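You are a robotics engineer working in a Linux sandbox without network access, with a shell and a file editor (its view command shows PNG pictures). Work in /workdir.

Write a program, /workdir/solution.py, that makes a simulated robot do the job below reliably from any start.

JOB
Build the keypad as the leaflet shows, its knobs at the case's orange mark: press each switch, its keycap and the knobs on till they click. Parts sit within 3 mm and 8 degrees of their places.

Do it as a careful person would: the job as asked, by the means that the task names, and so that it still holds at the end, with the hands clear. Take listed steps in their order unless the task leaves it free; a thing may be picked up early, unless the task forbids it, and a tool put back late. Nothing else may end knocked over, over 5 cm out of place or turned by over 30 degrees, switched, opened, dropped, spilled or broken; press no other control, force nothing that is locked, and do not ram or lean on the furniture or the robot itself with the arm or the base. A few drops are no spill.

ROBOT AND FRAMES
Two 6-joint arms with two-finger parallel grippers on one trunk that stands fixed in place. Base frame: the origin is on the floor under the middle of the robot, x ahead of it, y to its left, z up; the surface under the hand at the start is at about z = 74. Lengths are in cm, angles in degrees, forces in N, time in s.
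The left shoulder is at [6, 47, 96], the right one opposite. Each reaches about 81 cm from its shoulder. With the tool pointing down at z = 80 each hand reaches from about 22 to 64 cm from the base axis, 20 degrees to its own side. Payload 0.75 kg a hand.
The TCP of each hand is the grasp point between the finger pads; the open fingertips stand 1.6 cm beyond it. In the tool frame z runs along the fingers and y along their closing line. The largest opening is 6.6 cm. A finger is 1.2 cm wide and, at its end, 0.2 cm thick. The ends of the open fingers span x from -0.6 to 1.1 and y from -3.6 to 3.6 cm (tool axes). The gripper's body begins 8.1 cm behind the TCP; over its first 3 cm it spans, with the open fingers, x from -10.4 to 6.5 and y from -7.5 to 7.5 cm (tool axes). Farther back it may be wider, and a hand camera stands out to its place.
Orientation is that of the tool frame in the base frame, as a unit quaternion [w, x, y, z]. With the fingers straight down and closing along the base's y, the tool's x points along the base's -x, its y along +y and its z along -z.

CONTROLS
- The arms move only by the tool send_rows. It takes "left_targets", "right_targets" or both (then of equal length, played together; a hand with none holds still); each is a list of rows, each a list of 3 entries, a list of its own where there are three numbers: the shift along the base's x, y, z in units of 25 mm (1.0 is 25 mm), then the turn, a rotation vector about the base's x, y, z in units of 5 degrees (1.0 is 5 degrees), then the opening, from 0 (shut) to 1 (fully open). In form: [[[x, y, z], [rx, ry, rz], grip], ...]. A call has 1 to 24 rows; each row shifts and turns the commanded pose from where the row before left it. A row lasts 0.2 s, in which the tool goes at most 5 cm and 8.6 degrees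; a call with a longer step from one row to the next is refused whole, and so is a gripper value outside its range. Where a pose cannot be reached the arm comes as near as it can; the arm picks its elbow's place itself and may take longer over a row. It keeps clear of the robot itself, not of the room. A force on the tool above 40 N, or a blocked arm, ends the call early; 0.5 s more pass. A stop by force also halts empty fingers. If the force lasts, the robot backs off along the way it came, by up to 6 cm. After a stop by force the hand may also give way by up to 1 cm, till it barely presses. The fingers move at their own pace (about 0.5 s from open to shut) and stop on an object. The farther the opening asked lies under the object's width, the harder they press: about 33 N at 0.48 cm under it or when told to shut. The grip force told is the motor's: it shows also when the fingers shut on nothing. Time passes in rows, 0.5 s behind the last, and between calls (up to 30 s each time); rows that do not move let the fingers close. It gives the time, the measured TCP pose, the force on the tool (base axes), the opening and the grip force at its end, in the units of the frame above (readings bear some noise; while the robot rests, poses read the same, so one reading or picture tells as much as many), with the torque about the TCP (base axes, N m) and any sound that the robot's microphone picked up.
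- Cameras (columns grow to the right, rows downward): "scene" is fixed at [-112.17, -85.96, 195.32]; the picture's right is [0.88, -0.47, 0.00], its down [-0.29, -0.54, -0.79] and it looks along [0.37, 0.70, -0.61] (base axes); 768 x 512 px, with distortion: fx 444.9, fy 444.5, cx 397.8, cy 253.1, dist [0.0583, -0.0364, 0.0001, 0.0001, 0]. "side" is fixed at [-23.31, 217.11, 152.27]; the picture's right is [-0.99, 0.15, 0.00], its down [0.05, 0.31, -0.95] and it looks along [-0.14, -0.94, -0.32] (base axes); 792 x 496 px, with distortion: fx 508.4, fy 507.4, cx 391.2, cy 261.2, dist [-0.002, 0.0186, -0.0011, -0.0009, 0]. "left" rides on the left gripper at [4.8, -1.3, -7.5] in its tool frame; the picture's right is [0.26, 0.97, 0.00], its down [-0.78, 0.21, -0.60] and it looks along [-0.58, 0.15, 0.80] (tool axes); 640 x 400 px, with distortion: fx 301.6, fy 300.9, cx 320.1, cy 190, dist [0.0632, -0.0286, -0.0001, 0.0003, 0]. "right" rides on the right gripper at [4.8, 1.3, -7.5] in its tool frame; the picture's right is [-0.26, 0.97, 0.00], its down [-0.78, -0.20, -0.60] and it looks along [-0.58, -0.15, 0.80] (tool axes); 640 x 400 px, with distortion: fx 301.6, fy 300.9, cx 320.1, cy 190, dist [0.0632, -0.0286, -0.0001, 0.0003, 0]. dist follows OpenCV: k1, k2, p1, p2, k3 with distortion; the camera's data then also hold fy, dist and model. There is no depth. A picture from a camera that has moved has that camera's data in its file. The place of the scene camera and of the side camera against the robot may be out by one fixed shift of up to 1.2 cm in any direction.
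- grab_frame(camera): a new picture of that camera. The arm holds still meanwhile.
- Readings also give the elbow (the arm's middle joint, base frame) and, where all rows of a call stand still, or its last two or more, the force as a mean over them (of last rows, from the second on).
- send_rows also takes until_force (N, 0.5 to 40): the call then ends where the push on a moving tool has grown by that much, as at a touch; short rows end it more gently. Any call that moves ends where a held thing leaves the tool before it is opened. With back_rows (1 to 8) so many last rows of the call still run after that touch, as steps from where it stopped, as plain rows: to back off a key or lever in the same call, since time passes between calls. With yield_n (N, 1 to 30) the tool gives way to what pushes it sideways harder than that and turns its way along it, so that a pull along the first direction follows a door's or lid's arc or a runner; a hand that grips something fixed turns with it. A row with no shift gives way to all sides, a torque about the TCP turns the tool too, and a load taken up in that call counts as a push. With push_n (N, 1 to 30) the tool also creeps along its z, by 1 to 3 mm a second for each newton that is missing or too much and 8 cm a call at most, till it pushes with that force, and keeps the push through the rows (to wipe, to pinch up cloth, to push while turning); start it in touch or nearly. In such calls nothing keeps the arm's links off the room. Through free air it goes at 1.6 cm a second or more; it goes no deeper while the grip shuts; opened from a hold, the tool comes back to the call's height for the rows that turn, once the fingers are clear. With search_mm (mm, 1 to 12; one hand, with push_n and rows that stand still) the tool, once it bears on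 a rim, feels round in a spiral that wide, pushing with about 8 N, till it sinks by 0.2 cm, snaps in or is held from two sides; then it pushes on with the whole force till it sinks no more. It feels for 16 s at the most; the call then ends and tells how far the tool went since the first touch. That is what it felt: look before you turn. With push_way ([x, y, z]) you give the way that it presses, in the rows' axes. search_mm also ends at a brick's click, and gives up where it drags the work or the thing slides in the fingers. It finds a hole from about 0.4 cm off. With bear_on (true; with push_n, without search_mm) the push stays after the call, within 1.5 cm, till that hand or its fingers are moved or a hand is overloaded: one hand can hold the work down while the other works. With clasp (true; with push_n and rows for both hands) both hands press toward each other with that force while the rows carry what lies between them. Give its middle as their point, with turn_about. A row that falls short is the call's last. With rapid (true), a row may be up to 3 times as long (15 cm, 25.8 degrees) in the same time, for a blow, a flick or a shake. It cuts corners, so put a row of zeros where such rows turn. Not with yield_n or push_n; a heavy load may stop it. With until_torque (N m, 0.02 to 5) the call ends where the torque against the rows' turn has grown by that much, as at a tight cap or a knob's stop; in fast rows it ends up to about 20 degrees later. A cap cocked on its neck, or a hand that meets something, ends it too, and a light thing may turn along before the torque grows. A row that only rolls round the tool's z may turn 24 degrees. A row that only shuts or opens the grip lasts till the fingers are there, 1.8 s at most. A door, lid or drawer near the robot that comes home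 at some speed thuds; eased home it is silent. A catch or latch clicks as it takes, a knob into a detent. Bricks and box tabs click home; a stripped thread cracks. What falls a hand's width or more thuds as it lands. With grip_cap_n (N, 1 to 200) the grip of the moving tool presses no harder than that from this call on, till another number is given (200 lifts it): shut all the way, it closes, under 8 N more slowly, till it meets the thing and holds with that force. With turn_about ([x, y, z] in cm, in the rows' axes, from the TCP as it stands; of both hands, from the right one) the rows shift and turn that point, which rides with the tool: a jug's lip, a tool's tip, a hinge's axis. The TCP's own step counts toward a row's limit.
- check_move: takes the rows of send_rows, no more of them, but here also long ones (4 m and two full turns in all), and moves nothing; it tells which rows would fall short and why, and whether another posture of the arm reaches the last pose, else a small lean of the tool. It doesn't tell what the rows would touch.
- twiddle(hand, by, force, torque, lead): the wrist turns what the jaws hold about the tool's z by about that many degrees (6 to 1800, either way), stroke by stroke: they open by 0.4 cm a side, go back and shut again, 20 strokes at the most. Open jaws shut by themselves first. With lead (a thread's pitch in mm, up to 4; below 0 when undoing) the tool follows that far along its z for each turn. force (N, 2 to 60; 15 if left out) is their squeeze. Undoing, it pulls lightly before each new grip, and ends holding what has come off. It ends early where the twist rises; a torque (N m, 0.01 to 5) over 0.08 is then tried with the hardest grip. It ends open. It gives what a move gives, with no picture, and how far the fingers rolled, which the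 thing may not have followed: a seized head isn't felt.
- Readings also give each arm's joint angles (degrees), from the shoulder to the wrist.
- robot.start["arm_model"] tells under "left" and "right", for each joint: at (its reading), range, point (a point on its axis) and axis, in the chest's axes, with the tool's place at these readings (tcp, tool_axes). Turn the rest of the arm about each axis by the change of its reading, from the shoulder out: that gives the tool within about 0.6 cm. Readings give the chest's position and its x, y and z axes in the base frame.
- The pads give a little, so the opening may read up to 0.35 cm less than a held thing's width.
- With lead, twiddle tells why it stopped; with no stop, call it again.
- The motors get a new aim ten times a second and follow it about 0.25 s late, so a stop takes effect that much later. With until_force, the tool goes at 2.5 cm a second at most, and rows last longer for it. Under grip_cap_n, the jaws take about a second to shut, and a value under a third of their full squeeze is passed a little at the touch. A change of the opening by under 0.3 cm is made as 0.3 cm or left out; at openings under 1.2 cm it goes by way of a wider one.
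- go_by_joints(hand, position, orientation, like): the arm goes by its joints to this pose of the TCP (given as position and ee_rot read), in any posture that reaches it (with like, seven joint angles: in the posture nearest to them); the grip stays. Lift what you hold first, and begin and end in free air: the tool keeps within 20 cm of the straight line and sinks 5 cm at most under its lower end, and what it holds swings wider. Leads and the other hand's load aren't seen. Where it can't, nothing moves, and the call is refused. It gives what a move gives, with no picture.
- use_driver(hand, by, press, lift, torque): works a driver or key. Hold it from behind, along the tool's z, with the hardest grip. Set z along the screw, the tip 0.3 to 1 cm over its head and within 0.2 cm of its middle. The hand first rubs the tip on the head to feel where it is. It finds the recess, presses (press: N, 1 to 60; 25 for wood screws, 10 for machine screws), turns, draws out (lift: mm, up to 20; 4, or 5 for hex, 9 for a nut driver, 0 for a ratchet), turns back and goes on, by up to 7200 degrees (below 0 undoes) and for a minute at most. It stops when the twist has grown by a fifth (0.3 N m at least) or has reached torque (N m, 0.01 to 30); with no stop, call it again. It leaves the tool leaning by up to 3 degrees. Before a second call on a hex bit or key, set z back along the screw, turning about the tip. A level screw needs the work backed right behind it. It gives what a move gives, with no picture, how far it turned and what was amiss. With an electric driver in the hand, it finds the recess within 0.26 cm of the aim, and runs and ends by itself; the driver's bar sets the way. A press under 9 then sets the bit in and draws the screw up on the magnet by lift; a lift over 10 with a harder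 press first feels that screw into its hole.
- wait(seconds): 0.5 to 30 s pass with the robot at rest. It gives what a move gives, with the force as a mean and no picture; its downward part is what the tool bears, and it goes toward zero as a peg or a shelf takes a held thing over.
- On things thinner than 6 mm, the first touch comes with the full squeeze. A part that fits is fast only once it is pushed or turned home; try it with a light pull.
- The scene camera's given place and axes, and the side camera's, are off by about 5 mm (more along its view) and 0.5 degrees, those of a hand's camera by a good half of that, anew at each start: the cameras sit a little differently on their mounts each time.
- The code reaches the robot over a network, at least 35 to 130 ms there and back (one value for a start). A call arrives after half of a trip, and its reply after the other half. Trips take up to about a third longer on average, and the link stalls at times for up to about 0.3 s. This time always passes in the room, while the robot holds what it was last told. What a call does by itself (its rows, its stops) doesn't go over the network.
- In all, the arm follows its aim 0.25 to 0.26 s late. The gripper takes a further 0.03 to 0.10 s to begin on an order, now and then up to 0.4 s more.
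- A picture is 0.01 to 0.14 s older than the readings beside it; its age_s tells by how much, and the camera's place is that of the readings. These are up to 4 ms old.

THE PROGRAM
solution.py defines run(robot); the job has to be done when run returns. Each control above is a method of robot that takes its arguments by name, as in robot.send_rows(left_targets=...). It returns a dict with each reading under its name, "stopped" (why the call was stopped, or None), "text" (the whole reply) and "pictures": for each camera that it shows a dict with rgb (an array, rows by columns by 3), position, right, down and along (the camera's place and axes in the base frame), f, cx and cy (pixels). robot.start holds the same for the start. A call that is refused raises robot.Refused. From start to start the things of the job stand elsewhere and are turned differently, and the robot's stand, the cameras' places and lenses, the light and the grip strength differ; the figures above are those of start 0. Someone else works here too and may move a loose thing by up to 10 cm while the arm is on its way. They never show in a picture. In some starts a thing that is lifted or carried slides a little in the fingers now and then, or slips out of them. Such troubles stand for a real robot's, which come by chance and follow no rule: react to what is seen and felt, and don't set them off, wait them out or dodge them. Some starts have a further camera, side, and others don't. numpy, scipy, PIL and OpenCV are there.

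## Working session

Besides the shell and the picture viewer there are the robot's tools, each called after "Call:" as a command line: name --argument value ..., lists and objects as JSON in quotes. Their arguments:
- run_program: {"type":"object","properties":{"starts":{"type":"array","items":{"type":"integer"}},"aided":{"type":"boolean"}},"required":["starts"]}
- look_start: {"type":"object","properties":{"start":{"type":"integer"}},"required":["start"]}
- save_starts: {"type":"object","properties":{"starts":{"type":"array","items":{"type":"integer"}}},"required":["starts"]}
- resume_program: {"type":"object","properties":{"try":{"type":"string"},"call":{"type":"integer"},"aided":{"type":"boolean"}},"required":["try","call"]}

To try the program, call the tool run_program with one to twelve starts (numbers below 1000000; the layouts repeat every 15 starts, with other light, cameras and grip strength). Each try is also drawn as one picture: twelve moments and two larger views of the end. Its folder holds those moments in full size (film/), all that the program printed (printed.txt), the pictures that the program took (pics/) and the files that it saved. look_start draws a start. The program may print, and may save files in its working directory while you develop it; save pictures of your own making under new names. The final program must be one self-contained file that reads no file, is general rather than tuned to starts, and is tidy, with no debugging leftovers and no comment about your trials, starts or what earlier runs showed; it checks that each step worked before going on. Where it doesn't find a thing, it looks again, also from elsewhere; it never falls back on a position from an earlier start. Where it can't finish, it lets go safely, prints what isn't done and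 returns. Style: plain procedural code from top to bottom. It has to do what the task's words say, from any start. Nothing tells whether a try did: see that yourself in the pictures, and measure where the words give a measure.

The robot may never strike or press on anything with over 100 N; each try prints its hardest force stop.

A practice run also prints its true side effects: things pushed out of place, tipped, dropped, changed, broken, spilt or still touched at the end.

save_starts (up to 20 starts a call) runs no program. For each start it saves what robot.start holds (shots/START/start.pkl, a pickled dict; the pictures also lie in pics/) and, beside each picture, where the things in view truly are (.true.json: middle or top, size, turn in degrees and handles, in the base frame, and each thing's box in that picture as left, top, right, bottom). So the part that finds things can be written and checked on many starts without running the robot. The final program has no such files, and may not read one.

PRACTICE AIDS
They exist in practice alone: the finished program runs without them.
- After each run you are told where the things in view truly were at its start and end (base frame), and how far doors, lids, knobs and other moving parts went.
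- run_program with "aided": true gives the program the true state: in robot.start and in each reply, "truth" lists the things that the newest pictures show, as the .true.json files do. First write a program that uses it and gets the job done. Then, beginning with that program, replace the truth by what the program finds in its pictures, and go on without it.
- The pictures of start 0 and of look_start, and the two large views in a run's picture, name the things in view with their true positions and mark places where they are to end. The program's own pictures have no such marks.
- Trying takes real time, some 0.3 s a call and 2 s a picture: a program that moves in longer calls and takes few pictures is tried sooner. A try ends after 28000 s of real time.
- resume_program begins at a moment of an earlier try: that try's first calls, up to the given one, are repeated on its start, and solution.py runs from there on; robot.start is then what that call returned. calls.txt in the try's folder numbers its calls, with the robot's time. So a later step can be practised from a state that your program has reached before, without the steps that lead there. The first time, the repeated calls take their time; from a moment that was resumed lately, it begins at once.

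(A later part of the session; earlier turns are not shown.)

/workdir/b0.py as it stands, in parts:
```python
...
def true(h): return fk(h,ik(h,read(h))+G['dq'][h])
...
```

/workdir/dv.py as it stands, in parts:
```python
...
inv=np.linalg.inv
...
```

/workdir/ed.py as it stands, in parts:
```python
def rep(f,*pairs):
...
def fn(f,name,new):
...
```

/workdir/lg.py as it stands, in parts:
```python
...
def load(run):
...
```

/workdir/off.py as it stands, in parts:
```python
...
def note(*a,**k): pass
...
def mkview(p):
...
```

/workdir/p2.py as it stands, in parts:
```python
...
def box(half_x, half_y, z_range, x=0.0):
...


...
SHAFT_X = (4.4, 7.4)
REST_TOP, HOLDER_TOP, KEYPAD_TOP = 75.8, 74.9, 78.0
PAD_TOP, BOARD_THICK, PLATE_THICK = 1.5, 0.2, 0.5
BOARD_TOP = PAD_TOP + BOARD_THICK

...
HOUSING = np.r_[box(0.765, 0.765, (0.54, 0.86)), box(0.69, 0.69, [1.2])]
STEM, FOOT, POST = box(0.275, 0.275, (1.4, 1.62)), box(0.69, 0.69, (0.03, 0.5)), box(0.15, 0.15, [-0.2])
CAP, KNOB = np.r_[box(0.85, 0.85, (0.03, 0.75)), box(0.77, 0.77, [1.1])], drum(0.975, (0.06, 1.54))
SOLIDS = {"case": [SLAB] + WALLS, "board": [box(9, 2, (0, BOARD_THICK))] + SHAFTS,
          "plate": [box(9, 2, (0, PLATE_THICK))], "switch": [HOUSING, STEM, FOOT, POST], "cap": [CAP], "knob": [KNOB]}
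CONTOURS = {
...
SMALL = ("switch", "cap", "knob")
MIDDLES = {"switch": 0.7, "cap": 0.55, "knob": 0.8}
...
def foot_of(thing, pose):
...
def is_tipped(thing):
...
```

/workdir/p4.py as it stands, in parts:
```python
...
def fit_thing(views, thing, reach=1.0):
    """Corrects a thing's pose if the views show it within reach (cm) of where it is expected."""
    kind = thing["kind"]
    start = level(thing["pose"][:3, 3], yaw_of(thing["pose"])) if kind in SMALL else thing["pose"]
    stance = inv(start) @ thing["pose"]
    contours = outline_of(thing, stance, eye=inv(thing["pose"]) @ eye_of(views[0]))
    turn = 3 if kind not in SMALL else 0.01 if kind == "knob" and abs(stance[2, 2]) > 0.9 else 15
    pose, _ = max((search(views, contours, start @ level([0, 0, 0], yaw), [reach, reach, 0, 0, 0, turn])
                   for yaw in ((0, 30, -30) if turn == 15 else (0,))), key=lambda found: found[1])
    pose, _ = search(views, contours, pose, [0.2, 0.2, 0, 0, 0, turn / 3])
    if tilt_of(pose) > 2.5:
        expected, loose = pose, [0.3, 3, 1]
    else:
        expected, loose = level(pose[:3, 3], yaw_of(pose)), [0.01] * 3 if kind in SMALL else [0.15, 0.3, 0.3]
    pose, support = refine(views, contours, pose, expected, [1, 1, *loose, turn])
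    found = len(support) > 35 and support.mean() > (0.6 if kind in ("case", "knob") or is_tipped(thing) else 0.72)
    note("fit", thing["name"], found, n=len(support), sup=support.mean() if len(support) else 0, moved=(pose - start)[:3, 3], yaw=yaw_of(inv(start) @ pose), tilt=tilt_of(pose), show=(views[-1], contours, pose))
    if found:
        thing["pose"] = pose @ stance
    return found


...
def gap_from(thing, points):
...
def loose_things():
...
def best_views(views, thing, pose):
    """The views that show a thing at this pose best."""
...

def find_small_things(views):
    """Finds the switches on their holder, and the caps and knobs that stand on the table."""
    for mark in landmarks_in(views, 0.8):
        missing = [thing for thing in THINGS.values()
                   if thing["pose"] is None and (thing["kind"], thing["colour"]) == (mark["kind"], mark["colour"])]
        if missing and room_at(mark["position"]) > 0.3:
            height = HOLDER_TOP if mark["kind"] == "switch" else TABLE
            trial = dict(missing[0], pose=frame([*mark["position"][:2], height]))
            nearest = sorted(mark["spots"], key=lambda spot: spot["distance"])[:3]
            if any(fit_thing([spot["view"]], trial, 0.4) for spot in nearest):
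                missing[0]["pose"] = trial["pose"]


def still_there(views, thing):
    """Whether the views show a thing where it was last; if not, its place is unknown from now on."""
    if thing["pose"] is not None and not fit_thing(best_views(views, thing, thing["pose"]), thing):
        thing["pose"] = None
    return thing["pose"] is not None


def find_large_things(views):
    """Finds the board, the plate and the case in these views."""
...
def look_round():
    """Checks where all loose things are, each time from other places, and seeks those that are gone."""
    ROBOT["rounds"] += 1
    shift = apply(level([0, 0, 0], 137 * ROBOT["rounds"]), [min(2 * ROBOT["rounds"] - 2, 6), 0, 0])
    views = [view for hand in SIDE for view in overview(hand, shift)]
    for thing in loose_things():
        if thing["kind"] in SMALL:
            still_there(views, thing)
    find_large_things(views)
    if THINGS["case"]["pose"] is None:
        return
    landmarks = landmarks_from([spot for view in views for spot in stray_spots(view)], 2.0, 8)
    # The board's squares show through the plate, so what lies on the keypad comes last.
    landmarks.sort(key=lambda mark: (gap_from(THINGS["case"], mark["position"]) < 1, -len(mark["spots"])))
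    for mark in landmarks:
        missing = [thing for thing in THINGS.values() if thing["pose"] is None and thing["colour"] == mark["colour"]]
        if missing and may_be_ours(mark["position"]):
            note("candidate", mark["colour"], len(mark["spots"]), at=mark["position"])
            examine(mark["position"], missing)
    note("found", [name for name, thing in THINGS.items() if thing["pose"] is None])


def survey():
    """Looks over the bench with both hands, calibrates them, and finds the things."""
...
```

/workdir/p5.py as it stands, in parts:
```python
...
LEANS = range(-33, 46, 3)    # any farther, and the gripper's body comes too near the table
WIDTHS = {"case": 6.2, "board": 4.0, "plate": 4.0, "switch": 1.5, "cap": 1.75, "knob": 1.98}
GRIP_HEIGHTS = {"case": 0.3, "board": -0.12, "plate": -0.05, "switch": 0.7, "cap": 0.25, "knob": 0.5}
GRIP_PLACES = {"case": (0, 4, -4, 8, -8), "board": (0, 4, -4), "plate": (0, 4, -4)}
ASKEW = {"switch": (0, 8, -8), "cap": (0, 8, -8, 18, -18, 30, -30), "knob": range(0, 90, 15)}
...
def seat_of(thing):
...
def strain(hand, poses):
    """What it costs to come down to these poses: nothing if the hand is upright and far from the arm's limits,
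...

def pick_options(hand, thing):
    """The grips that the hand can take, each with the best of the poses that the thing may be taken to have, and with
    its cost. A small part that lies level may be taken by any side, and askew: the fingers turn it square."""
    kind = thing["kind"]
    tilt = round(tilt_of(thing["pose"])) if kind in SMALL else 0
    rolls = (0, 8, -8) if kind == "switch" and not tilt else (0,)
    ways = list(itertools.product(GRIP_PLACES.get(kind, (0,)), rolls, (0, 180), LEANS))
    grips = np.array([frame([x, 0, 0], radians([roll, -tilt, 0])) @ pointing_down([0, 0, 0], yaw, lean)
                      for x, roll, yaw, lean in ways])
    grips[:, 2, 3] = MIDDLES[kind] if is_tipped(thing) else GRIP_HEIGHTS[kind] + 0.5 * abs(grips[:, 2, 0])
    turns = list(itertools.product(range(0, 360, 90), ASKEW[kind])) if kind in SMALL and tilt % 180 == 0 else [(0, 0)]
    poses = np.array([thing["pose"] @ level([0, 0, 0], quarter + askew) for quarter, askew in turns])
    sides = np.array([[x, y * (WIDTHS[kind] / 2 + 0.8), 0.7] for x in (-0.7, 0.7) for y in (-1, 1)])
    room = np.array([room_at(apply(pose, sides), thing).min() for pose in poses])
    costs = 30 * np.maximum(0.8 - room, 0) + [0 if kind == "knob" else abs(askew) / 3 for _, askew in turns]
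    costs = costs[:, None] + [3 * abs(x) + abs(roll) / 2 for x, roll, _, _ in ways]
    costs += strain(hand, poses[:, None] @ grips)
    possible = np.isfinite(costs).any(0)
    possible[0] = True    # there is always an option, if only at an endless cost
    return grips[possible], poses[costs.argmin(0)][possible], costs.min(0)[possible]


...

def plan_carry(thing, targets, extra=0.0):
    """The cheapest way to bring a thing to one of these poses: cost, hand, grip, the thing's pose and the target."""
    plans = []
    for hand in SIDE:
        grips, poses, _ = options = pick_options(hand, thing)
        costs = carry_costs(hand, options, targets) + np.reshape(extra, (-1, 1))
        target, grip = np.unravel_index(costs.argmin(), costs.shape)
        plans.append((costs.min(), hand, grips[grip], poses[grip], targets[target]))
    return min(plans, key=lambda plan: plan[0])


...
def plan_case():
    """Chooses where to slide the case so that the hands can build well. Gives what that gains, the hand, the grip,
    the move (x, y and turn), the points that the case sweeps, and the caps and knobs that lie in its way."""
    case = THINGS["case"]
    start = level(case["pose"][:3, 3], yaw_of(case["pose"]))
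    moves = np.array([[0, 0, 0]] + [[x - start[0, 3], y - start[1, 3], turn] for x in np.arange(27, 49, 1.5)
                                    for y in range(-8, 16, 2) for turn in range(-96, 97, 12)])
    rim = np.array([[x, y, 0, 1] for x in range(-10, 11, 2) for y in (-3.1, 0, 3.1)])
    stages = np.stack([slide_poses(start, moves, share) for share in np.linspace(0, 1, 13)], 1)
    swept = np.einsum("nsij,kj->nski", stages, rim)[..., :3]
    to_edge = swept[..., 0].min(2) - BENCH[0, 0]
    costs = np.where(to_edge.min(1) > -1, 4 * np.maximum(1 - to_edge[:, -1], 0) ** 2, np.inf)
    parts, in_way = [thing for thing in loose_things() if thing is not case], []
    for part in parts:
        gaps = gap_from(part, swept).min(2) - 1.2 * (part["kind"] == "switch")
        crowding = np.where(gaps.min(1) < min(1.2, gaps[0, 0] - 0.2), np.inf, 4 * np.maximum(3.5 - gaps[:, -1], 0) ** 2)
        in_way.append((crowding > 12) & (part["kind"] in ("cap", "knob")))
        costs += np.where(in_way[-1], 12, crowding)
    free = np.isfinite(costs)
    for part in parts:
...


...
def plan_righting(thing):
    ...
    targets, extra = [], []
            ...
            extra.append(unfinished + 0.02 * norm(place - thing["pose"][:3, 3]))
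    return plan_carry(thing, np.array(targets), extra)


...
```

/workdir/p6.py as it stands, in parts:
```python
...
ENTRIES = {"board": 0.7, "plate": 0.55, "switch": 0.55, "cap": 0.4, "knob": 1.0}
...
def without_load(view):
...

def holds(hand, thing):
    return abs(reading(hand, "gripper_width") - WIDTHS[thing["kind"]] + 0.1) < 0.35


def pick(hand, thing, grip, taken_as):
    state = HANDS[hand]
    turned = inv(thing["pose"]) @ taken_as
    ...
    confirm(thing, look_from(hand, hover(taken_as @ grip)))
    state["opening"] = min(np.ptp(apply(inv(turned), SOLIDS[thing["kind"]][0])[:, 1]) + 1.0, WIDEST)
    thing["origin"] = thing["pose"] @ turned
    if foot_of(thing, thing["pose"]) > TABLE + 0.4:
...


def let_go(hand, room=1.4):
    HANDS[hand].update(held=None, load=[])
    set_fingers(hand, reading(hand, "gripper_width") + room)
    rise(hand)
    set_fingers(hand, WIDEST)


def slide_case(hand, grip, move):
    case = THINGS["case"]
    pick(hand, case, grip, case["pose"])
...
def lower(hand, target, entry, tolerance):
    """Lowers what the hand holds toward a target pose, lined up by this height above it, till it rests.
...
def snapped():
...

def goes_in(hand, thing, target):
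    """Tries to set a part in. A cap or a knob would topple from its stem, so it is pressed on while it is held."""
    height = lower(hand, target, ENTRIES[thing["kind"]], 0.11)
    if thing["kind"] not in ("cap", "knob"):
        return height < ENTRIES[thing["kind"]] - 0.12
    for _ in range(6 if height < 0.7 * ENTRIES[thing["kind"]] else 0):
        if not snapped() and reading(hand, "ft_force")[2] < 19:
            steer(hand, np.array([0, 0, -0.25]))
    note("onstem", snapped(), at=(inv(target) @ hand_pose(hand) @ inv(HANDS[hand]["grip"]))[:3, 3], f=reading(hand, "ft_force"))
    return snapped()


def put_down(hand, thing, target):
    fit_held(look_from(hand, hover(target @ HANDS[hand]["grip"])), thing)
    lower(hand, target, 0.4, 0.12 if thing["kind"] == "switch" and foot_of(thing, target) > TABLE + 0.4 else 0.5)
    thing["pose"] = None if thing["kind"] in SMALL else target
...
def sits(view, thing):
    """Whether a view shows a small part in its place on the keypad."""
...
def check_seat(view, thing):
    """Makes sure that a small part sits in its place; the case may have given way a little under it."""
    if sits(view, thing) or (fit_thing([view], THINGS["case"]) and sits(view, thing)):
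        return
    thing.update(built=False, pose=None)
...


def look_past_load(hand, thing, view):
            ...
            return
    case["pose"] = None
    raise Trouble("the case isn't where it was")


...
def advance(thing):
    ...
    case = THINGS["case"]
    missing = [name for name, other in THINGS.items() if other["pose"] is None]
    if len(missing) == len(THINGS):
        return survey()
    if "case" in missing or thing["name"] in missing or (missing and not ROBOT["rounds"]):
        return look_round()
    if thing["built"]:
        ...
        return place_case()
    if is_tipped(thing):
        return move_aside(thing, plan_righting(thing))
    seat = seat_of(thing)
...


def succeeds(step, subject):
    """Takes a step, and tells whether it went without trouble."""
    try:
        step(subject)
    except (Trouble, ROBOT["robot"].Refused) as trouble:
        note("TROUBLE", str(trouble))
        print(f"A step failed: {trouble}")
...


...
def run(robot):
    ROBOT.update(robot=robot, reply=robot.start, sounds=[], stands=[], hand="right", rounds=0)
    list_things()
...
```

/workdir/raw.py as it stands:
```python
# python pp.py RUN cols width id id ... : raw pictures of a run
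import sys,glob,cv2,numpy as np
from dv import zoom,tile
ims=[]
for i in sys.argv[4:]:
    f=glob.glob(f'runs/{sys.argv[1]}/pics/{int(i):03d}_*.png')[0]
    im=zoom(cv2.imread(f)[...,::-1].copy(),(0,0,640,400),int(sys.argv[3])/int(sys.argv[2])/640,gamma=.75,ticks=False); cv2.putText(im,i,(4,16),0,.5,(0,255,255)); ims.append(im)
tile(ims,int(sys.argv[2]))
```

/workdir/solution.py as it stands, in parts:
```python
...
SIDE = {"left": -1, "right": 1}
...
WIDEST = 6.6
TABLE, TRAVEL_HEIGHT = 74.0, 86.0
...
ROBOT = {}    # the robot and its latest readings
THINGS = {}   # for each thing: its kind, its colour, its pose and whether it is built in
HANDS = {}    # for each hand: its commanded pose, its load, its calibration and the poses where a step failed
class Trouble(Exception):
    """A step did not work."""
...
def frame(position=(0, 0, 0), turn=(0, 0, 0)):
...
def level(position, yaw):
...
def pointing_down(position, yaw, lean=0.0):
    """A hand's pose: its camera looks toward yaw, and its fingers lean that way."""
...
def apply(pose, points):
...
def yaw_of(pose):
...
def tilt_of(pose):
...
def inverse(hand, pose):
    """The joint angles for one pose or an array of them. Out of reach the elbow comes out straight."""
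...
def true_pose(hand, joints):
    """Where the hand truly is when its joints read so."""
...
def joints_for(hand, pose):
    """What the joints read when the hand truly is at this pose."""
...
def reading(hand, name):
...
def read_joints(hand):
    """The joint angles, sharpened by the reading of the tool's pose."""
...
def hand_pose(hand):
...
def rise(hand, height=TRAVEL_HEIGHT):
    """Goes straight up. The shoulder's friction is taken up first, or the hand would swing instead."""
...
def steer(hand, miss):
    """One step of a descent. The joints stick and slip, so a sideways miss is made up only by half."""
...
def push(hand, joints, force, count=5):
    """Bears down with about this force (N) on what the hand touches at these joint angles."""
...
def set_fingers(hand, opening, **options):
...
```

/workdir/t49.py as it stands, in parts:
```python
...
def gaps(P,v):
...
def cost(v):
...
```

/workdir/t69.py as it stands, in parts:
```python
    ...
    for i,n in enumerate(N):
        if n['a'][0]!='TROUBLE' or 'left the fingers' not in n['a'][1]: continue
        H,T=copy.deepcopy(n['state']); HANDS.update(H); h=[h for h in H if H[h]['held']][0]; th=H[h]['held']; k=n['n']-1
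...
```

```bash
cd /workdir && cat runs/0{33,34,40,42,43,44,45,46,48,49,50}*/printed.txt | cut -c1-150 | sed 's/(np.*//; s/ [0-9]*$//' | sort | uniq -c | sort -rn | head -50
```

```text
     61 The keypad is built.
     24 {}
     24 A step failed: the yellow switch is out of reach
      8 A step failed: the outer knob isn't where it was
      7 Not done: []
      5 []
      3 Not built in: red switch, yellow switch, green switch, blue switch, purple switch, red cap, yellow cap, green cap, blue cap, purple cap, inner knob, o
      3 A step failed: the yellow switch doesn't go in
      3 A step failed: the yellow cap isn't where it was
      2 ['the fingers missed the blue cap', "the blue cap isn't where it was"]
      2 ['dropped board', 'dropped plate']
      2 ["the case isn't where it was"]
      2 ["the case isn't where it was", "the case isn't where it was", "the case isn't where it was", "the case isn't where it was", "the case isn't where it
      2 Not done: ['plate', 'red switch', 'yellow switch', 'green switch', 'blue switch', 'purple switch', 'red cap', 'yellow cap', 'green cap', 'blue cap', '
      2 Not done: ['green switch', 'blue switch', 'purple switch', 'red cap', 'yellow cap', 'green cap', 'blue cap', 'purple cap', 'inner knob', 'outer knob']
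      2 Not done: ['board', 'plate', 'red switch', 'yellow switch', 'green switch', 'blue switch', 'purple switch', 'red cap', 'yellow cap', 'green cap', 'blu
      2 Not built in: yellow switch, green switch, blue switch, purple switch, red cap, yellow cap, green cap, blue cap, purple cap, inner knob, outer knob
      2 Not built in: plate, red switch, yellow switch, green switch, blue switch, purple switch, red cap, yellow cap, green cap, blue cap, purple cap, inner
      2 Not built in: board, plate, red switch, yellow switch, green switch, blue switch, purple switch, red cap, yellow cap, green cap, blue cap, purple cap,
      2 A step failed: the right hand can't reach that far
      2 A step failed: the red cap isn't where it was
      2 A step failed: the left hand can't get down to its place
      2 A step failed: the case isn't where it was
      2 A step failed: the board doesn't lie flat in the case
      2 A step failed: the blue switch doesn't go in
      2 A step failed: stopped in row 6 (right hand): the held thing left the tool; the commanded pose is now the measured one
      2 A step failed: stopped in row 14 (left hand): the held thing left the tool; the commanded pose is now the measured one
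      2     if not any(succeeds(recover, hand) for _ in range(3)) and HANDS[hand]["held"]:
      1 {'the right hand was stopped': 1}
      1 {'the fingers missed the yellow cap': 1, "the yellow cap isn't where it was": 1}
      1 {"the yellow switch doesn't go in": 1}
      1 {"the yellow cap isn't where it was": 1}
      1 {"the right hand can't reach that far": 2, "the yellow switch doesn't go in": 1, 'stopped in row 18 (right hand): the held': 1, "the outer knob isn't
      1 {"the red cap isn't where it was": 1, "the right hand can't get down to its pla": 1}
      1 {"the purple switch isn't where it was": 1}
      1 {"the plate doesn't go in": 1}
      1 {"the green cap isn't where it was": 1}
      1 {"the board doesn't lie flat in the case": 1, "the blue switch doesn't go in": 1}
      1 left hand would fall short: row 4 (row 4: the arm would meet the robot's body; short by 6.5 cm and 0.0 degrees; no clear posture reaches the last pose
      1 left hand would fall short: row 4 (row 4: the arm would meet the robot's body; short by 2.2 cm and 0.0 degrees; no clear posture reaches the last pose
      1 ['the right hand was stopped', 'the right hand was stopped']
      1 ['the right hand was stopped', "the green switch isn't where it was"]
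      1 ['the left hand was stopped']
      1 ['the left hand was stopped', "the case isn't where it was", "the case isn't where it was", "the case isn't where it was", "the case isn't where it wa
      1 ['the fingers missed the yellow cap', "the yellow cap isn't where it was"]
      1 ['the fingers missed the green cap', "the green cap isn't where it was", "the inner knob isn't where it was"]
      1 ['row 2 steps farther than a row can; nothing moved', 'row 2 steps farther than a row can; nothing moved', 'row 2 steps farther than a row can; nothin
      1 ['row 1 steps farther than a row can; nothing moved', "the case isn't where it was", "the plate doesn't go in", "the plate doesn't go in", "the left h
      1 ['dropped red switch', 'dropped green switch', 'dropped blue switch', 'the right hand was stopped', 'dropped red cap', 'dropped yellow cap', 'dropped
      1 ['dropped board']
```

```bash
cd /workdir && sed -i "s/if n\['a'\]\[0\]!='TROUBLE' or 'left the fingers' not in n\['a'\]\[1\]: continue/if n['a'][0]!='EVENT' or 'held thing left' not in str(n['a']): continue/; s/while L\[k\].*/k-=1/" t69.py && python t69.py 033 034 040 042 043 045 048 049; grep -l "held thing" runs/0{44,46,50}*/printed.txt
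```

```text
runs/046_start106/printed.txt
runs/046_start112/printed.txt
runs/050_start151/printed.txt
runs/050_start153/printed.txt
runs/050_start155/printed.txt
runs/050_start156/printed.txt
runs/050_start159/printed.txt
runs/050_start160/printed.txtTraceback (most recent call last):
  File "/workdir/t69.py", line 11, in <module>
    for e in L[k:k+2]: ROBOT['reply']=e['r']; P.append(hand_pose(h)[:3,3].round())
                                                       ~~~~~~~~~^^^
  File "/workdir/all.py", line 203, in hand_pose
    return true_pose(hand, read_joints(hand))
                           ~~~~~~~~~~~^^^^^^
  File "/workdir/all.py", line 192, in read_joints
    told, side = reading(hand, "joint angles"), SIDE[hand]
                 ~~~~~~~^^^^^^^^^^^^^^^^^^^^^^
  File "/workdir/all.py", line 182, in reading
    return ROBOT["reply"][f"{hand}_{name}"]
           ~~~~~~~~~~~~~~^^^^^^^^^^^^^^^^^^
KeyError: 'left_joint angles'
```

```bash
cd /workdir && python t69.py 042 043 045 048 049; grep "held thing" runs/0{44,46,50}*/printed.txt | cut -c1-90; python raw.py 050_start155 3 1800 $(ls runs/050_start155/pics | grep png | cut -d_ -f1 | sort -n | tail -3)
```

```text
runs/046_start106/printed.txt:A step failed: stopped in row 14 (left hand): the held thing
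runs/046_start112/printed.txt:A step failed: stopped in row 8 (right hand): the held thing
runs/046_start112/printed.txt:A step failed: stopped in row 14 (left hand): the held thing
runs/046_start112/printed.txt:A step failed: stopped in row 13 (left hand): the held thing
runs/050_start151/printed.txt:A step failed: stopped in row 17 (right hand): the held thin
runs/050_start153/printed.txt:A step failed: stopped in row 16 (right hand): the held thin
runs/050_start155/printed.txt:A step failed: stopped in row 12 (right hand): the held thin
runs/050_start156/printed.txt:A step failed: stopped in row 6 (right hand): the held thing
runs/050_start159/printed.txt:A step failed: stopped in row 9 (right hand): the held thing
runs/050_start159/printed.txt:A step failed: stopped in row 14 (right hand): the held thin
runs/050_start160/printed.txt:A step failed: stopped in row 6 (right hand): the held thingTraceback (most recent call last):
  File "/workdir/t69.py", line 11, in <module>
    for e in L[k:k+2]: ROBOT['reply']=e['r']; P.append(hand_pose(h)[:3,3].round())
                                                       ~~~~~~~~~^^^
  File "/workdir/all.py", line 203, in hand_pose
    return true_pose(hand, read_joints(hand))
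                           ~~~~~~~~~~~^^^^^^
  File "/workdir/all.py", line 192, in read_joints
    told, side = reading(hand, "joint angles"), SIDE[hand]
                 ~~~~~~~^^^^^^^^^^^^^^^^^^^^^^
  File "/workdir/all.py", line 182, in reading
    return ROBOT["reply"][f"{hand}_{name}"]
           ~~~~~~~~~~~~~~^^^^^^^^^^^^^^^^^^
KeyError: 'right_joint angles'
```

View /workdir/v/a.png

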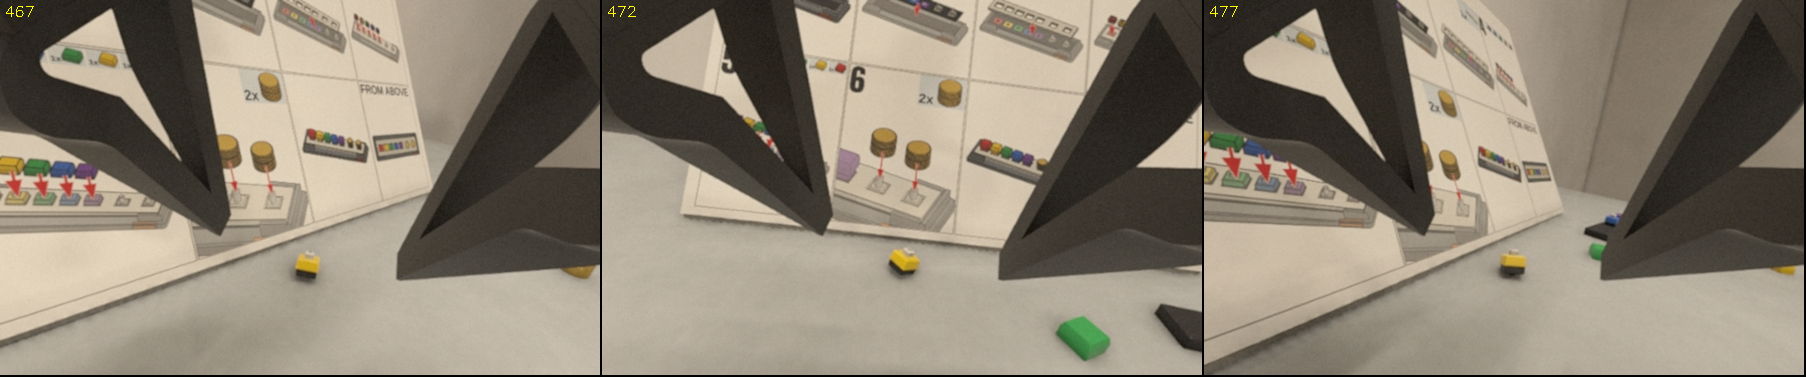

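```bash
cd /workdir && sed -i "s/^        k-=1/        k-=1; k0=max(j for j in range(k+1) if h+'_joint angles' in L[j]['r'])/; s/for e in L\[k:k+2\]/for e in (L[k0],L[k+1])/" t69.py && python t69.py 033 034 040 042 043 045 048 049 2>&1 | tail -20; cat t69.py | sed -n 8,12p
```

```text
033_start14 board rise [49. 37. 76.] [49. 37. 81.] -> None
033_start38 plate travel [52. 37. 84.] [45. 15. 86.] -> None
034_start36 green switch rise [ 65. -22.  83.] [ 65. -22.  83.] -> None
040_start55 blue switch travel [51. -7. 83.] [44. -5. 83.] -> (array([55., -4., 75.]), 136)
043_start68 yellow switch rise [59. -6. 76.] [59. -6. 83.] -> (array([59., -6., 76.]), 180)
043_start68 purple switch travel [41. -3. 84.] [37. -1. 83.] -> (array([43., -4., 75.]), 97)
045_start89 red switch rise [ 58. -24.  76.] [ 58. -24.  83.] -> (array([ 64., -30.,  74.]), 20)
048_start124 blue switch travel [ 33. -18.  84.] [35.  1. 86.] -> (array([39., -8., 75.]), 97)
        H,T=copy.deepcopy(n['state']); HANDS.update(H); h=[h for h in H if H[h]['held']][0]; th=H[h]['held']; k=n['n']-1
        k-=1; k0=max(j for j in range(k+1) if h+'_joint angles' in L[j]['r'])
        P=[]
        for e in (L[k0],L[k+1]): ROBOT['reply']=e['r']; P.append(hand_pose(h)[:3,3].round())
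        ex=next((m for m in N[i:] if m['a'][0]=='examined' and m['a'][1]==th['name'] and m['a'][2]>.55),None)
```

```bash
cd /workdir && python - <<'E'
import json,glob,numpy as np
for s in sorted(glob.glob('shots/*/'),key=lambda s:int(s.split('/')[1]))[:15]:
    T={}
    for f in glob.glob(s+'**/*.true.json',recursive=True):
        d=json.load(open(f)); 
        for t in (d if isinstance(d,list) else d.get('things',[])): T[t['name']]=t
    h=T.get('switch holder')
    if not h: print(s,list(T)); continue
    a=np.radians(h['yaw']); R=np.array([[np.cos(a),np.sin(a)],[-np.sin(a),np.cos(a)]])
    print(s,h['centre'],h['size'],h['yaw'],sorted(np.round(R@(np.array(t['centre'])-h['centre'])[:2],1).tolist() for n,t in T.items() if 'key switch' in n))
print(list(T))
E
cat ed.py
```

```text
shots/0/ [60.7, -16.4, 74.4] [18.4, 2.8, 0.9] -95.0 [[-7.1, -0.0], [-3.6, -0.0], [0.0, 0.0], [3.6, 0.0], [7.2, 0.0]]
shots/1/ [57.9, -26.8, 74.4] [18.4, 2.8, 0.9] -102.0 [[0.0, 0.0], [3.6, -0.1], [7.2, -0.0]]
shots/2/ ['keypad case', 'keypad board', 'switch plate', 'red key switch', 'yellow key switch', 'green key switch', 'blue key switch', 'purple key switch', 'red keycap', 'yellow keycap', 'green keycap', 'blue keycap', 'purple keycap', 'brass knob', 'plate rest']
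shots/3/ [60.4, -17.2, 74.4] [18.4, 2.8, 0.9] -93.0 [[-3.6, -0.1], [0.0, 0.0], [3.6, -0.0], [7.2, -0.0]]
shots/4/ [61.3, -27.0, 74.4] [18.4, 2.8, 0.9] -117.0 [[-7.2, -0.1], [-3.6, -0.0], [0.0, 0.0], [3.6, 0.0], [7.2, 0.1]]
shots/5/ [60.7, -21.3, 74.4] [18.4, 2.8, 0.9] -102.0 [[-7.2, 0.0], [-3.6, -0.0], [0.0, 0.0], [3.6, 0.0], [7.3, 0.0]]
shots/6/ [64.0, -14.4, 74.4] [18.4, 2.8, 0.9] -81.0 [[-3.6, -0.0], [0.0, 0.0], [3.5, -0.1], [7.2, -0.0]]
shots/7/ [58.5, 1.4, 74.4] [18.4, 2.8, 0.9] -96.0 [[-7.2, -0.1], [-3.6, -0.1], [0.0, 0.0], [3.5, -0.0], [7.1, -0.1]]
shots/8/ [59.5, -12.8, 74.4] [18.4, 2.8, 0.9] -81.0 [[-7.3, 0.0], [-3.6, -0.0], [0.0, 0.0], [3.5, -0.1], [7.2, -0.0]]
shots/9/ [59.5, -21.5, 74.4] [18.4, 2.8, 0.9] -90.0 [[-7.2, 0.0], [-3.6, 0.0], [0.0, 0.0], [3.6, -0.0], [7.2, -0.0]]
shots/10/ [62.4, -20.3, 74.4] [18.4, 2.8, 0.9] -89.0 [[-7.2, -0.1], [-3.6, -0.0], [0.0, 0.0], [3.6, 0.0], [7.2, 0.1]]
shots/11/ [60.0, -18.8, 74.4] [18.4, 2.8, 0.9] -86.0 [[-7.2, 0.1], [-3.6, 0.1], [0.0, 0.0], [3.6, -0.1], [7.2, -0.0]]
shots/12/ [63.0, -20.6, 74.4] [18.4, 2.8, 0.9] -97.0 [[-7.2, 0.0], [-3.5, -0.0], [0.0, 0.0], [3.6, -0.1], [7.3, -0.0]]
shots/13/ [63.1, -19.8, 74.4] [18.4, 2.8, 0.9] -80.0 [[0.0, 0.0], [3.6, -0.0], [7.1, 0.1]]
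shots/14/ [58.1, -19.9, 74.4] [18.4, 2.8, 0.9] -80.0 [[-7.2, 0.1], [-3.6, 0.0], [0.0, 0.0], [3.6, -0.0], [7.2, -0.1]]
['keypad case', 'keypad board', 'switch plate', 'red key switch', 'yellow key switch', 'green key switch', 'blue key switch', 'purple key switch', 'red keycap', 'yellow keycap', 'green keycap', 'blue keycap', 'purple keycap', 'brass knob', 'switch holder']
def rep(f,*pairs):
    s=open('/workdir/'+f).read()
    for a,b in zip(pairs[::2],pairs[1::2]):
        assert s.count(a)>=1,(f,a); s=s.replace(a,b)
    open('/workdir/'+f,'w').write(s)
def fn(f,name,new):
    import re
    s=open('/workdir/'+f).read(); a=s.index('def '+name+'('); m=re.search(r'\n\n\n',s[a:]); b=a+m.end() if m else len(s)
    open('/workdir/'+f,'w').write(s[:a]+(new.strip('\n')+('\n\n\n' if m else '\n') if new else '')+s[b:])
```

```bash
cd /workdir && cat > /tmp/e1.py <<'E'
import sys; sys.path.insert(0,'/workdir')
from ed import *
rep('p2.py','''"switch": [HOUSING, STEM, FOOT, POST], "cap": [CAP], "knob": [KNOB]}''','''"switch": [HOUSING, STEM, FOOT, POST], "cap": [CAP], "knob": [KNOB],
          "holder": [box(9.2, 1.4, (0, HOLDER_TOP - TABLE))]}''')
rep('p4.py','for yaw in ((0, 30, -30) if turn == 15 else (0,))), key','for yaw in (0, 2 * turn, -2 * turn)), key',
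'''def still_there(views, thing):''','''def find_holder():
    """The holder lies under the row of switches."""
    row = [thing["pose"][:2, 3] for thing in loose_things() if thing["kind"] == "switch"]
    if len(row) > 2:
        first, last = max(itertools.combinations(row, 2), key=lambda pair: norm(pair[0] - pair[1]))
        pose = level([*(first + last) / 2, TABLE], degrees(np.arctan2(*(last - first)[::-1])))
        ROBOT["fixtures"] = [{"kind": "holder", "pose": pose}]


def still_there(views, thing):''',
'''    ROBOT["rounds"] += 1
''','''    ROBOT.update(rounds=ROBOT["rounds"] + 1, unsure=False)
''',
'''    find_small_things(views)
    find_large_things(views)
''','''    find_small_things(views)
    find_holder()
    find_large_things(views)
    ROBOT["unsure"] = len(loose_things()) < len(THINGS)
''')
fn('p5.py','pick_options','''
def crowding(thing, poses):
    """What it costs that other things stand where the fingers go, for a thing that is taken at each of these poses."""
    sides = np.array([[x, y * (WIDTHS[thing["kind"]] / 2 + 0.8), 0.7] for x in (-0.7, 0.7) for y in (-1, 1)])
    points = np.array([apply(pose, sides) for pose in poses])
    others = [other for other in loose_things() if other is not thing]
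    others += [dict(part, pose=seat_of(part)) for part in THINGS.values() if part["built"] and part["kind"] in SMALL]
    others += ROBOT["fixtures"] if foot_of(thing, thing["pose"]) < TABLE + 0.4 else []
    return sum((30 * np.maximum(0.8 - gap_from(other, points).min(1), 0) for other in others), np.zeros(len(poses)))


def pick_options(hand, thing, anyhow=False):
    """The grips that the hand can take, each with the best of the poses that the thing may be taken to have, and with
    its cost. A small part that lies level may be taken by any side, and askew: the fingers turn it square."""
    kind = thing["kind"]
    tilt = round(tilt_of(thing["pose"])) if kind in SMALL else 0
    rolls = (0, 8, -8) if kind == "switch" and not tilt else (0,)
    ways = list(itertools.product(GRIP_PLACES.get(kind, (0,)), rolls, (0, 180), LEANS))
    grips = np.array([frame([x, 0, 0], radians([roll, -tilt, 0])) @ pointing_down([0, 0, 0], yaw, lean)
                      for x, roll, yaw, lean in ways])
    grips[:, 2, 3] = MIDDLES[kind] if is_tipped(thing) else GRIP_HEIGHTS[kind] + 0.5 * abs(grips[:, 2, 0])
    sides = range(0, 360, 10) if anyhow else range(0, 360, 90) if kind in SMALL and tilt % 180 == 0 else (0,)
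    turns = list(itertools.product(sides, (0, 10, -10) if tilt % 180 else ASKEW.get(kind, (0,))))
    middle = apply(thing["pose"], [0, 0, MIDDLES.get(kind, 0)])
    poses = np.array([level(middle, side + askew) @ frame(-middle) @ thing["pose"] for side, askew in turns])
    costs = crowding(thing, poses) + [abs(askew) / (300 if kind == "knob" else 3) for _, askew in turns]
    costs = costs[:, None] + [3 * abs(x) + abs(roll) / 2 for x, roll, _, _ in ways]
    costs += strain(hand, poses[:, None] @ grips)
    possible = np.isfinite(costs).any(0)
    possible[0] = True    # there is always an option, if only at an endless cost
    return grips[possible], poses[costs.argmin(0)][possible], costs.min(0)[possible]


def lies_awkwardly(thing):
    """Whether a small part can hardly be gripped square where it lies, so that it is better taken anyhow."""
    square, anyhow = (min(pick_options(hand, thing, way)[2].min() for hand in SIDE) for way in (False, True))
    return square > anyhow + 14
''')
rep('p5.py','def plan_carry(thing, targets, extra=0.0):','def plan_carry(thing, targets, extra=0.0, anyhow=False):',
'options = pick_options(hand, thing)\n','options = pick_options(hand, thing, anyhow)\n',
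'return plan_carry(thing, np.array(targets), extra)','return plan_carry(thing, np.array(targets), extra, lies_awkwardly(thing))',
'''        crowding = np.where(gaps.min(1) < min(1.2, gaps[0, 0] - 0.2), np.inf, 4 * np.maximum(3.5 - gaps[:, -1], 0) ** 2)
        in_way.append((crowding > 12) & (part["kind"] in ("cap", "knob")))
        costs += np.where(in_way[-1], 12, crowding)''','''        nearness = np.where(gaps.min(1) < min(1.2, gaps[0, 0] - 0.2), np.inf, 4 * np.maximum(3.5 - gaps[:, -1], 0) ** 2)
        in_way.append((nearness > 12) & (part["kind"] in ("cap", "knob")))
        costs += np.where(in_way[-1], 12, nearness)''')
fn('p6.py','confirm','''
def lose(thing):
    """Gives up a thing's place. The case keeps its last one till the hands are free to look round."""
    ROBOT["unsure"] = True
    if thing["kind"] != "case":
        thing["pose"] = None
    raise Trouble(f"the {thing['name']} isn't where it was")


def confirm(thing, *views):
    if not fit_thing(best_views(views, thing, thing["pose"]), thing):
        lose(thing)
''')
fn('p6.py','holds','''
def holds(hand, thing):
    """Whether the fingers stand as far apart as the thing is wide. A tipped part may be held by any two sides."""
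    tolerance = 1.0 if tilt_of(thing["origin"]) > 45 else 0.35
    return abs(reading(hand, "gripper_width") - WIDTHS[thing["kind"]] + 0.1) < tolerance
''')
fn('p6.py','let_go','''
def let_go(hand, room=1.4):
    """The arm eases off first: fingers that open while they bear on the case would drag it along."""
    HANDS[hand].update(held=None, load=[])
    push(hand, read_joints(hand), -3, 3)
    set_fingers(hand, reading(hand, "gripper_width") + room)
    rise(hand)
    set_fingers(hand, WIDEST)
''')
fn('p6.py','goes_in','''
def goes_in(hand, thing, target):
    """Tries to set a part in. A cap or a knob would topple from its stem, so it is pressed on while it is held."""
    entry, grip = ENTRIES[thing["kind"]], HANDS[hand]["grip"]
    height = lower(hand, target, entry, 0.11)
    if thing["kind"] == "switch":    # with a low grip the fingertips meet the plate before the switch is down
        return height < max(entry - 0.12, PLATE_THICK + 0.24 - grip[2, 3] + 0.5 * abs(grip[2, 0]))
    if thing["kind"] not in SMALL:
        return height < entry - 0.12
    for _ in range(6 if height < 0.7 * entry else 0):
        if not snapped() and reading(hand, "ft_force")[2] < 19:
            steer(hand, np.array([0, 0, -0.25]))
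    note("onstem", snapped(), at=(inv(target) @ hand_pose(hand) @ inv(HANDS[hand]["grip"]))[:3, 3], f=reading(hand, "ft_force"))
    return snapped()
''')
rep('p6.py','''    state["opening"] = min(np.ptp(apply(inv(turned), SOLIDS[thing["kind"]][0])[:, 1]) + 1.0, WIDEST)
''','''    across = apply(inv(turned), np.concatenate(SOLIDS[thing["kind"]]))[:, 1]
    state["opening"] = min(2 * abs(across).max() + 1.0, WIDEST)
''',
'''    if sits(view, thing) or (fit_thing([view], THINGS["case"]) and sits(view, thing)):
''','''    confirm(THINGS["case"], view)
    if sits(view, thing):
''',
'''    case["pose"] = None
    raise Trouble("the case isn't where it was")
''','''    lose(case)
''',
'''    missing = [name for name, other in THINGS.items() if other["pose"] is None]
    if len(missing) == len(THINGS):
        return survey()
    if "case" in missing or thing["name"] in missing or (missing and not ROBOT["rounds"]):
''','''    if all(other["pose"] is None for other in THINGS.values()):
        return survey()
    if ROBOT["unsure"] or case["pose"] is None or thing["pose"] is None:
''',
'''    if is_tipped(thing):
        return move_aside''','''    if thing["kind"] in SMALL and (is_tipped(thing) or lies_awkwardly(thing)):
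        return move_aside''',
'''    """Takes a step, and tells whether it went without trouble."""''','''    """Takes a step, and tells whether it went without trouble. Whatever went wrong, the hands must still get clear."""''',
'except (Trouble, ROBOT["robot"].Refused) as trouble:\n        note("TROUBLE", str(trouble))','except Exception as trouble:\n        note("TROUBLE", str(trouble) if isinstance(trouble, Trouble) else "BUG " + __import__("traceback").format_exc()[-600:])',
'stands=[], hand="right", rounds=0)','stands=[], fixtures=[], hand="right", rounds=0, unsure=True)')
E
python /tmp/e1.py && sh mkf && awk 'length>120' solution.py; cat > t70.py <<'E'
# replay of single-view case fits, and the pick costs of the small parts as found
from off import *
import off,copy
got=[]; off.note=lambda *a,**k: got.append((a,k)); D=[]; W=[]
for run in [f[5:] for p in sys.argv[1:] for f in sorted(glob.glob(f'runs/{p}*/'))]:
    d,P=lg.load(run); N=d['notes']; L=d['log']; ROBOT.update(stands=[],fixtures=[])
    for x in [x for x in N if x['a'][:2]==('fit','case') and 'end_views' not in L[x['n']-1]['tag'] and 'survey' not in L[x['n']-1]['tag'] and 'overview' not in L[x['n']-1]['tag']][::2]:
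        H,T=copy.deepcopy(x['state']); HANDS.update(H); THINGS.update(T)
        v=without_load(mkview(next(p for p in P if p['pic'] is x['k']['show'][0])))
        fit_thing([v],dict(THINGS['case'])); k=got[-1][1]; D.append((norm(k['moved']-x['k']['moved']),k['sup']-x['k']['sup']))
        if D[-1][0]>.08: print(run,x['n'],D[-1],x['k']['sup'],L[x['n']-1]['tag'][1:3])
    x=next(x for x in N if x['a'][0]=='found'); H,T=copy.deepcopy(x['state']); HANDS.update(H); THINGS.update(T); find_holder()
    W=[[min(pick_options(h,t,w)[2].min() for h in SIDE) for w in (0,1)] for t in loose_things() if t['kind'] in SMALL]
    print(run,ROBOT['fixtures'][0]['pose'][:2,3],round(yaw_of(ROBOT['fixtures'][0]['pose'])),'worst',np.max(W,0),(-np.diff(W)).max().round(1))
print(len(D),np.percentile(D,[1,50,99],axis=0))
E
time python t70.py 048 049
```

```text
Traceback (most recent call last):
  File "/workdir/t70.py", line 13, in <module>
    W=[[min(pick_options(h,t,w)[2].min() for h in SIDE) for w in (0,1)] for t in loose_things() if t['kind'] in SMALL]
        ~~~^^^^^^^^^^^^^^^^^^^^^^^^^^^^^^^^^^^^^^^^^^^^
  File "/workdir/t70.py", line 13, in <genexpr>
    W=[[min(pick_options(h,t,w)[2].min() for h in SIDE) for w in (0,1)] for t in loose_things() if t['kind'] in SMALL]
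            ~~~~~~~~~~~~^^^^^^^
  File "/workdir/all.py", line 1147, in pick_options
    costs += strain(hand, poses[:, None] @ grips)
             ~~~~~~^^^^^^^^^^^^^^^^^^^^^^^^^^^^^^
  File "/workdir/all.py", line 1115, in strain
    for setback in HANDS[hand]["setbacks"]:
                   ~~~~~~~~~~~^^^^^^^^^^^^
KeyError: 'setbacks'

real	0m3.800s
user	0m3.622s
sys	0m0.210s
```

```bash
cd /workdir && sed -i "s/find_holder()$/find_holder(); [s.setdefault('setbacks',[]) for s in HANDS.values()]/" t70.py && time python t70.py 048 049
```

```text
048_start114/ [ 60.28 -21.54] -90 worst [1.02 0.82] 0.2
048_start115/ [ 62.78 -19.5 ] -88 worst [2.22 1.49] 0.7
048_start116/ [ 60.79 -18.18] -86 worst [1.36 1.17] 0.3
048_start117/ [ 63.33 -21.03] -97 worst [3.27 1.87] 1.4
048_start118/ [ 63.49 -19.47] -79 worst [12.66  5.33] 7.3
048_start119/ [ 57.53 -20.29] -81 worst [1.61 0.91] 0.7
048_start120/ [ 61.36 -16.75] -95 worst [6.74 2.35] 4.4
048_start121/ [ 57.88 -26.3 ] -101 worst [1.   0.69] 0.3
048_start122/ [ 62.33 -16.92] -83 worst [3.7  2.12] 1.6
048_start123/ [ 59.72 -17.37] -93 worst [9.28 6.59] 2.7
048_start124/ [ 61.34 -27.93] -118 worst [1.41 0.95] 0.5
048_start126/ [ 63.7  -14.38] -81 worst [7.67 3.54] 4.1
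049_start117/ [57.14 -3.77] 102 worst [26.13 25.11] 2.1
049_start124/ [ 61.31 -27.87] -118 worst [1.39 0.95] 0.4
049_start127/ [58.49  1.23] -96 worst [11.99  3.34] 8.6
049_start128/ [ 59.97 -13.1 ] -82 worst [2.53 1.83] 0.7
049_start129/ [ 60.28 -21.45] -90 worst [1.01 0.78] 0.2
049_start130/ [ 62.84 -19.5 ] -88 worst [2.   1.46] 0.5
049_start131/ [ 60.81 -18.23] -86 worst [1.31 1.19] 0.2
049_start132/ [ 63.47 -21.05] -98 worst [4.83 1.82] 3.0
049_start133/ [ 63.43 -19.44] -79 worst [12.16  4.98] 7.2
049_start134/ [ 57.57 -20.31] -81 worst [1.67 0.92] 0.8
251 [[0. 0.]
 [0. 0.]
 [0. 0.]]
real	1m35.922s
user	1m33.248s
sys	0m2.713s
```

```bash
cd /workdir && python - <<'E'
from ed import *
fn('p4.py','find_holder','''
def find_holder():
    """The holder lies under the row of switches."""
    row = [thing["pose"][:2, 3] for thing in loose_things() if thing["kind"] == "switch"]
    if len(row) > 2:
        first, last = min(itertools.combinations(row, 2), key=lambda pair: abs(norm(pair[0] - pair[1]) - ROW_LENGTH))
        pose = level([*(first + last) / 2, TABLE], degrees(np.arctan2(*(last - first)[::-1])))
        ROBOT["fixtures"] = [{"kind": "holder", "pose": pose}]
''')
rep('p2.py','''REST_TOP, HOLDER_TOP, KEYPAD_TOP = 75.8, 74.9, 78.0
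''','''REST_TOP, HOLDER_TOP, KEYPAD_TOP = 75.8, 74.9, 78.0
ROW_LENGTH = 14.4    # from the first switch on the holder to the last
''')
E
cat > drop2.py <<'E'

_travel=travel; DROPPED=set(); RNG=np.random.default_rng()
def travel(hand,pose):
    t=HANDS[hand]['held']
    if t and t['kind'] in PROB and t['name'] not in DROPPED and THINGS['plate']['built']:
        DROPPED.add(t['name'])
        if RNG.random()<PROB[t['kind']]:
            a,b=inverse(hand,HANDS[hand]['aim']),joints_for(hand,pose); f=RNG.uniform(0,1)**3*.9
            _travel(hand,true_pose(hand,a+f*(b-a))); HANDS[hand]['opening']=WIDTHS[t['kind']]+.4
            _travel(hand,pose); set_fingers(hand,0); note('EVENT','drop',t['name'],None); raise Trouble('dropped '+t['kind'])
    _travel(hand,pose)
_build_in=build_in
def build_in(t):
    if t['kind'] in SKIP or (t['kind']=='cap' and not THINGS[t['colour']+' switch']['done']): return True
    return _build_in(t) or t['kind'] in SMALL
E
sh mk; cat drop2.py >> solution.py; echo "PROB=dict(switch=1); SKIP=('cap','knob')" >> solution.py; python -c "import solution"
```

```text
(no output)
```

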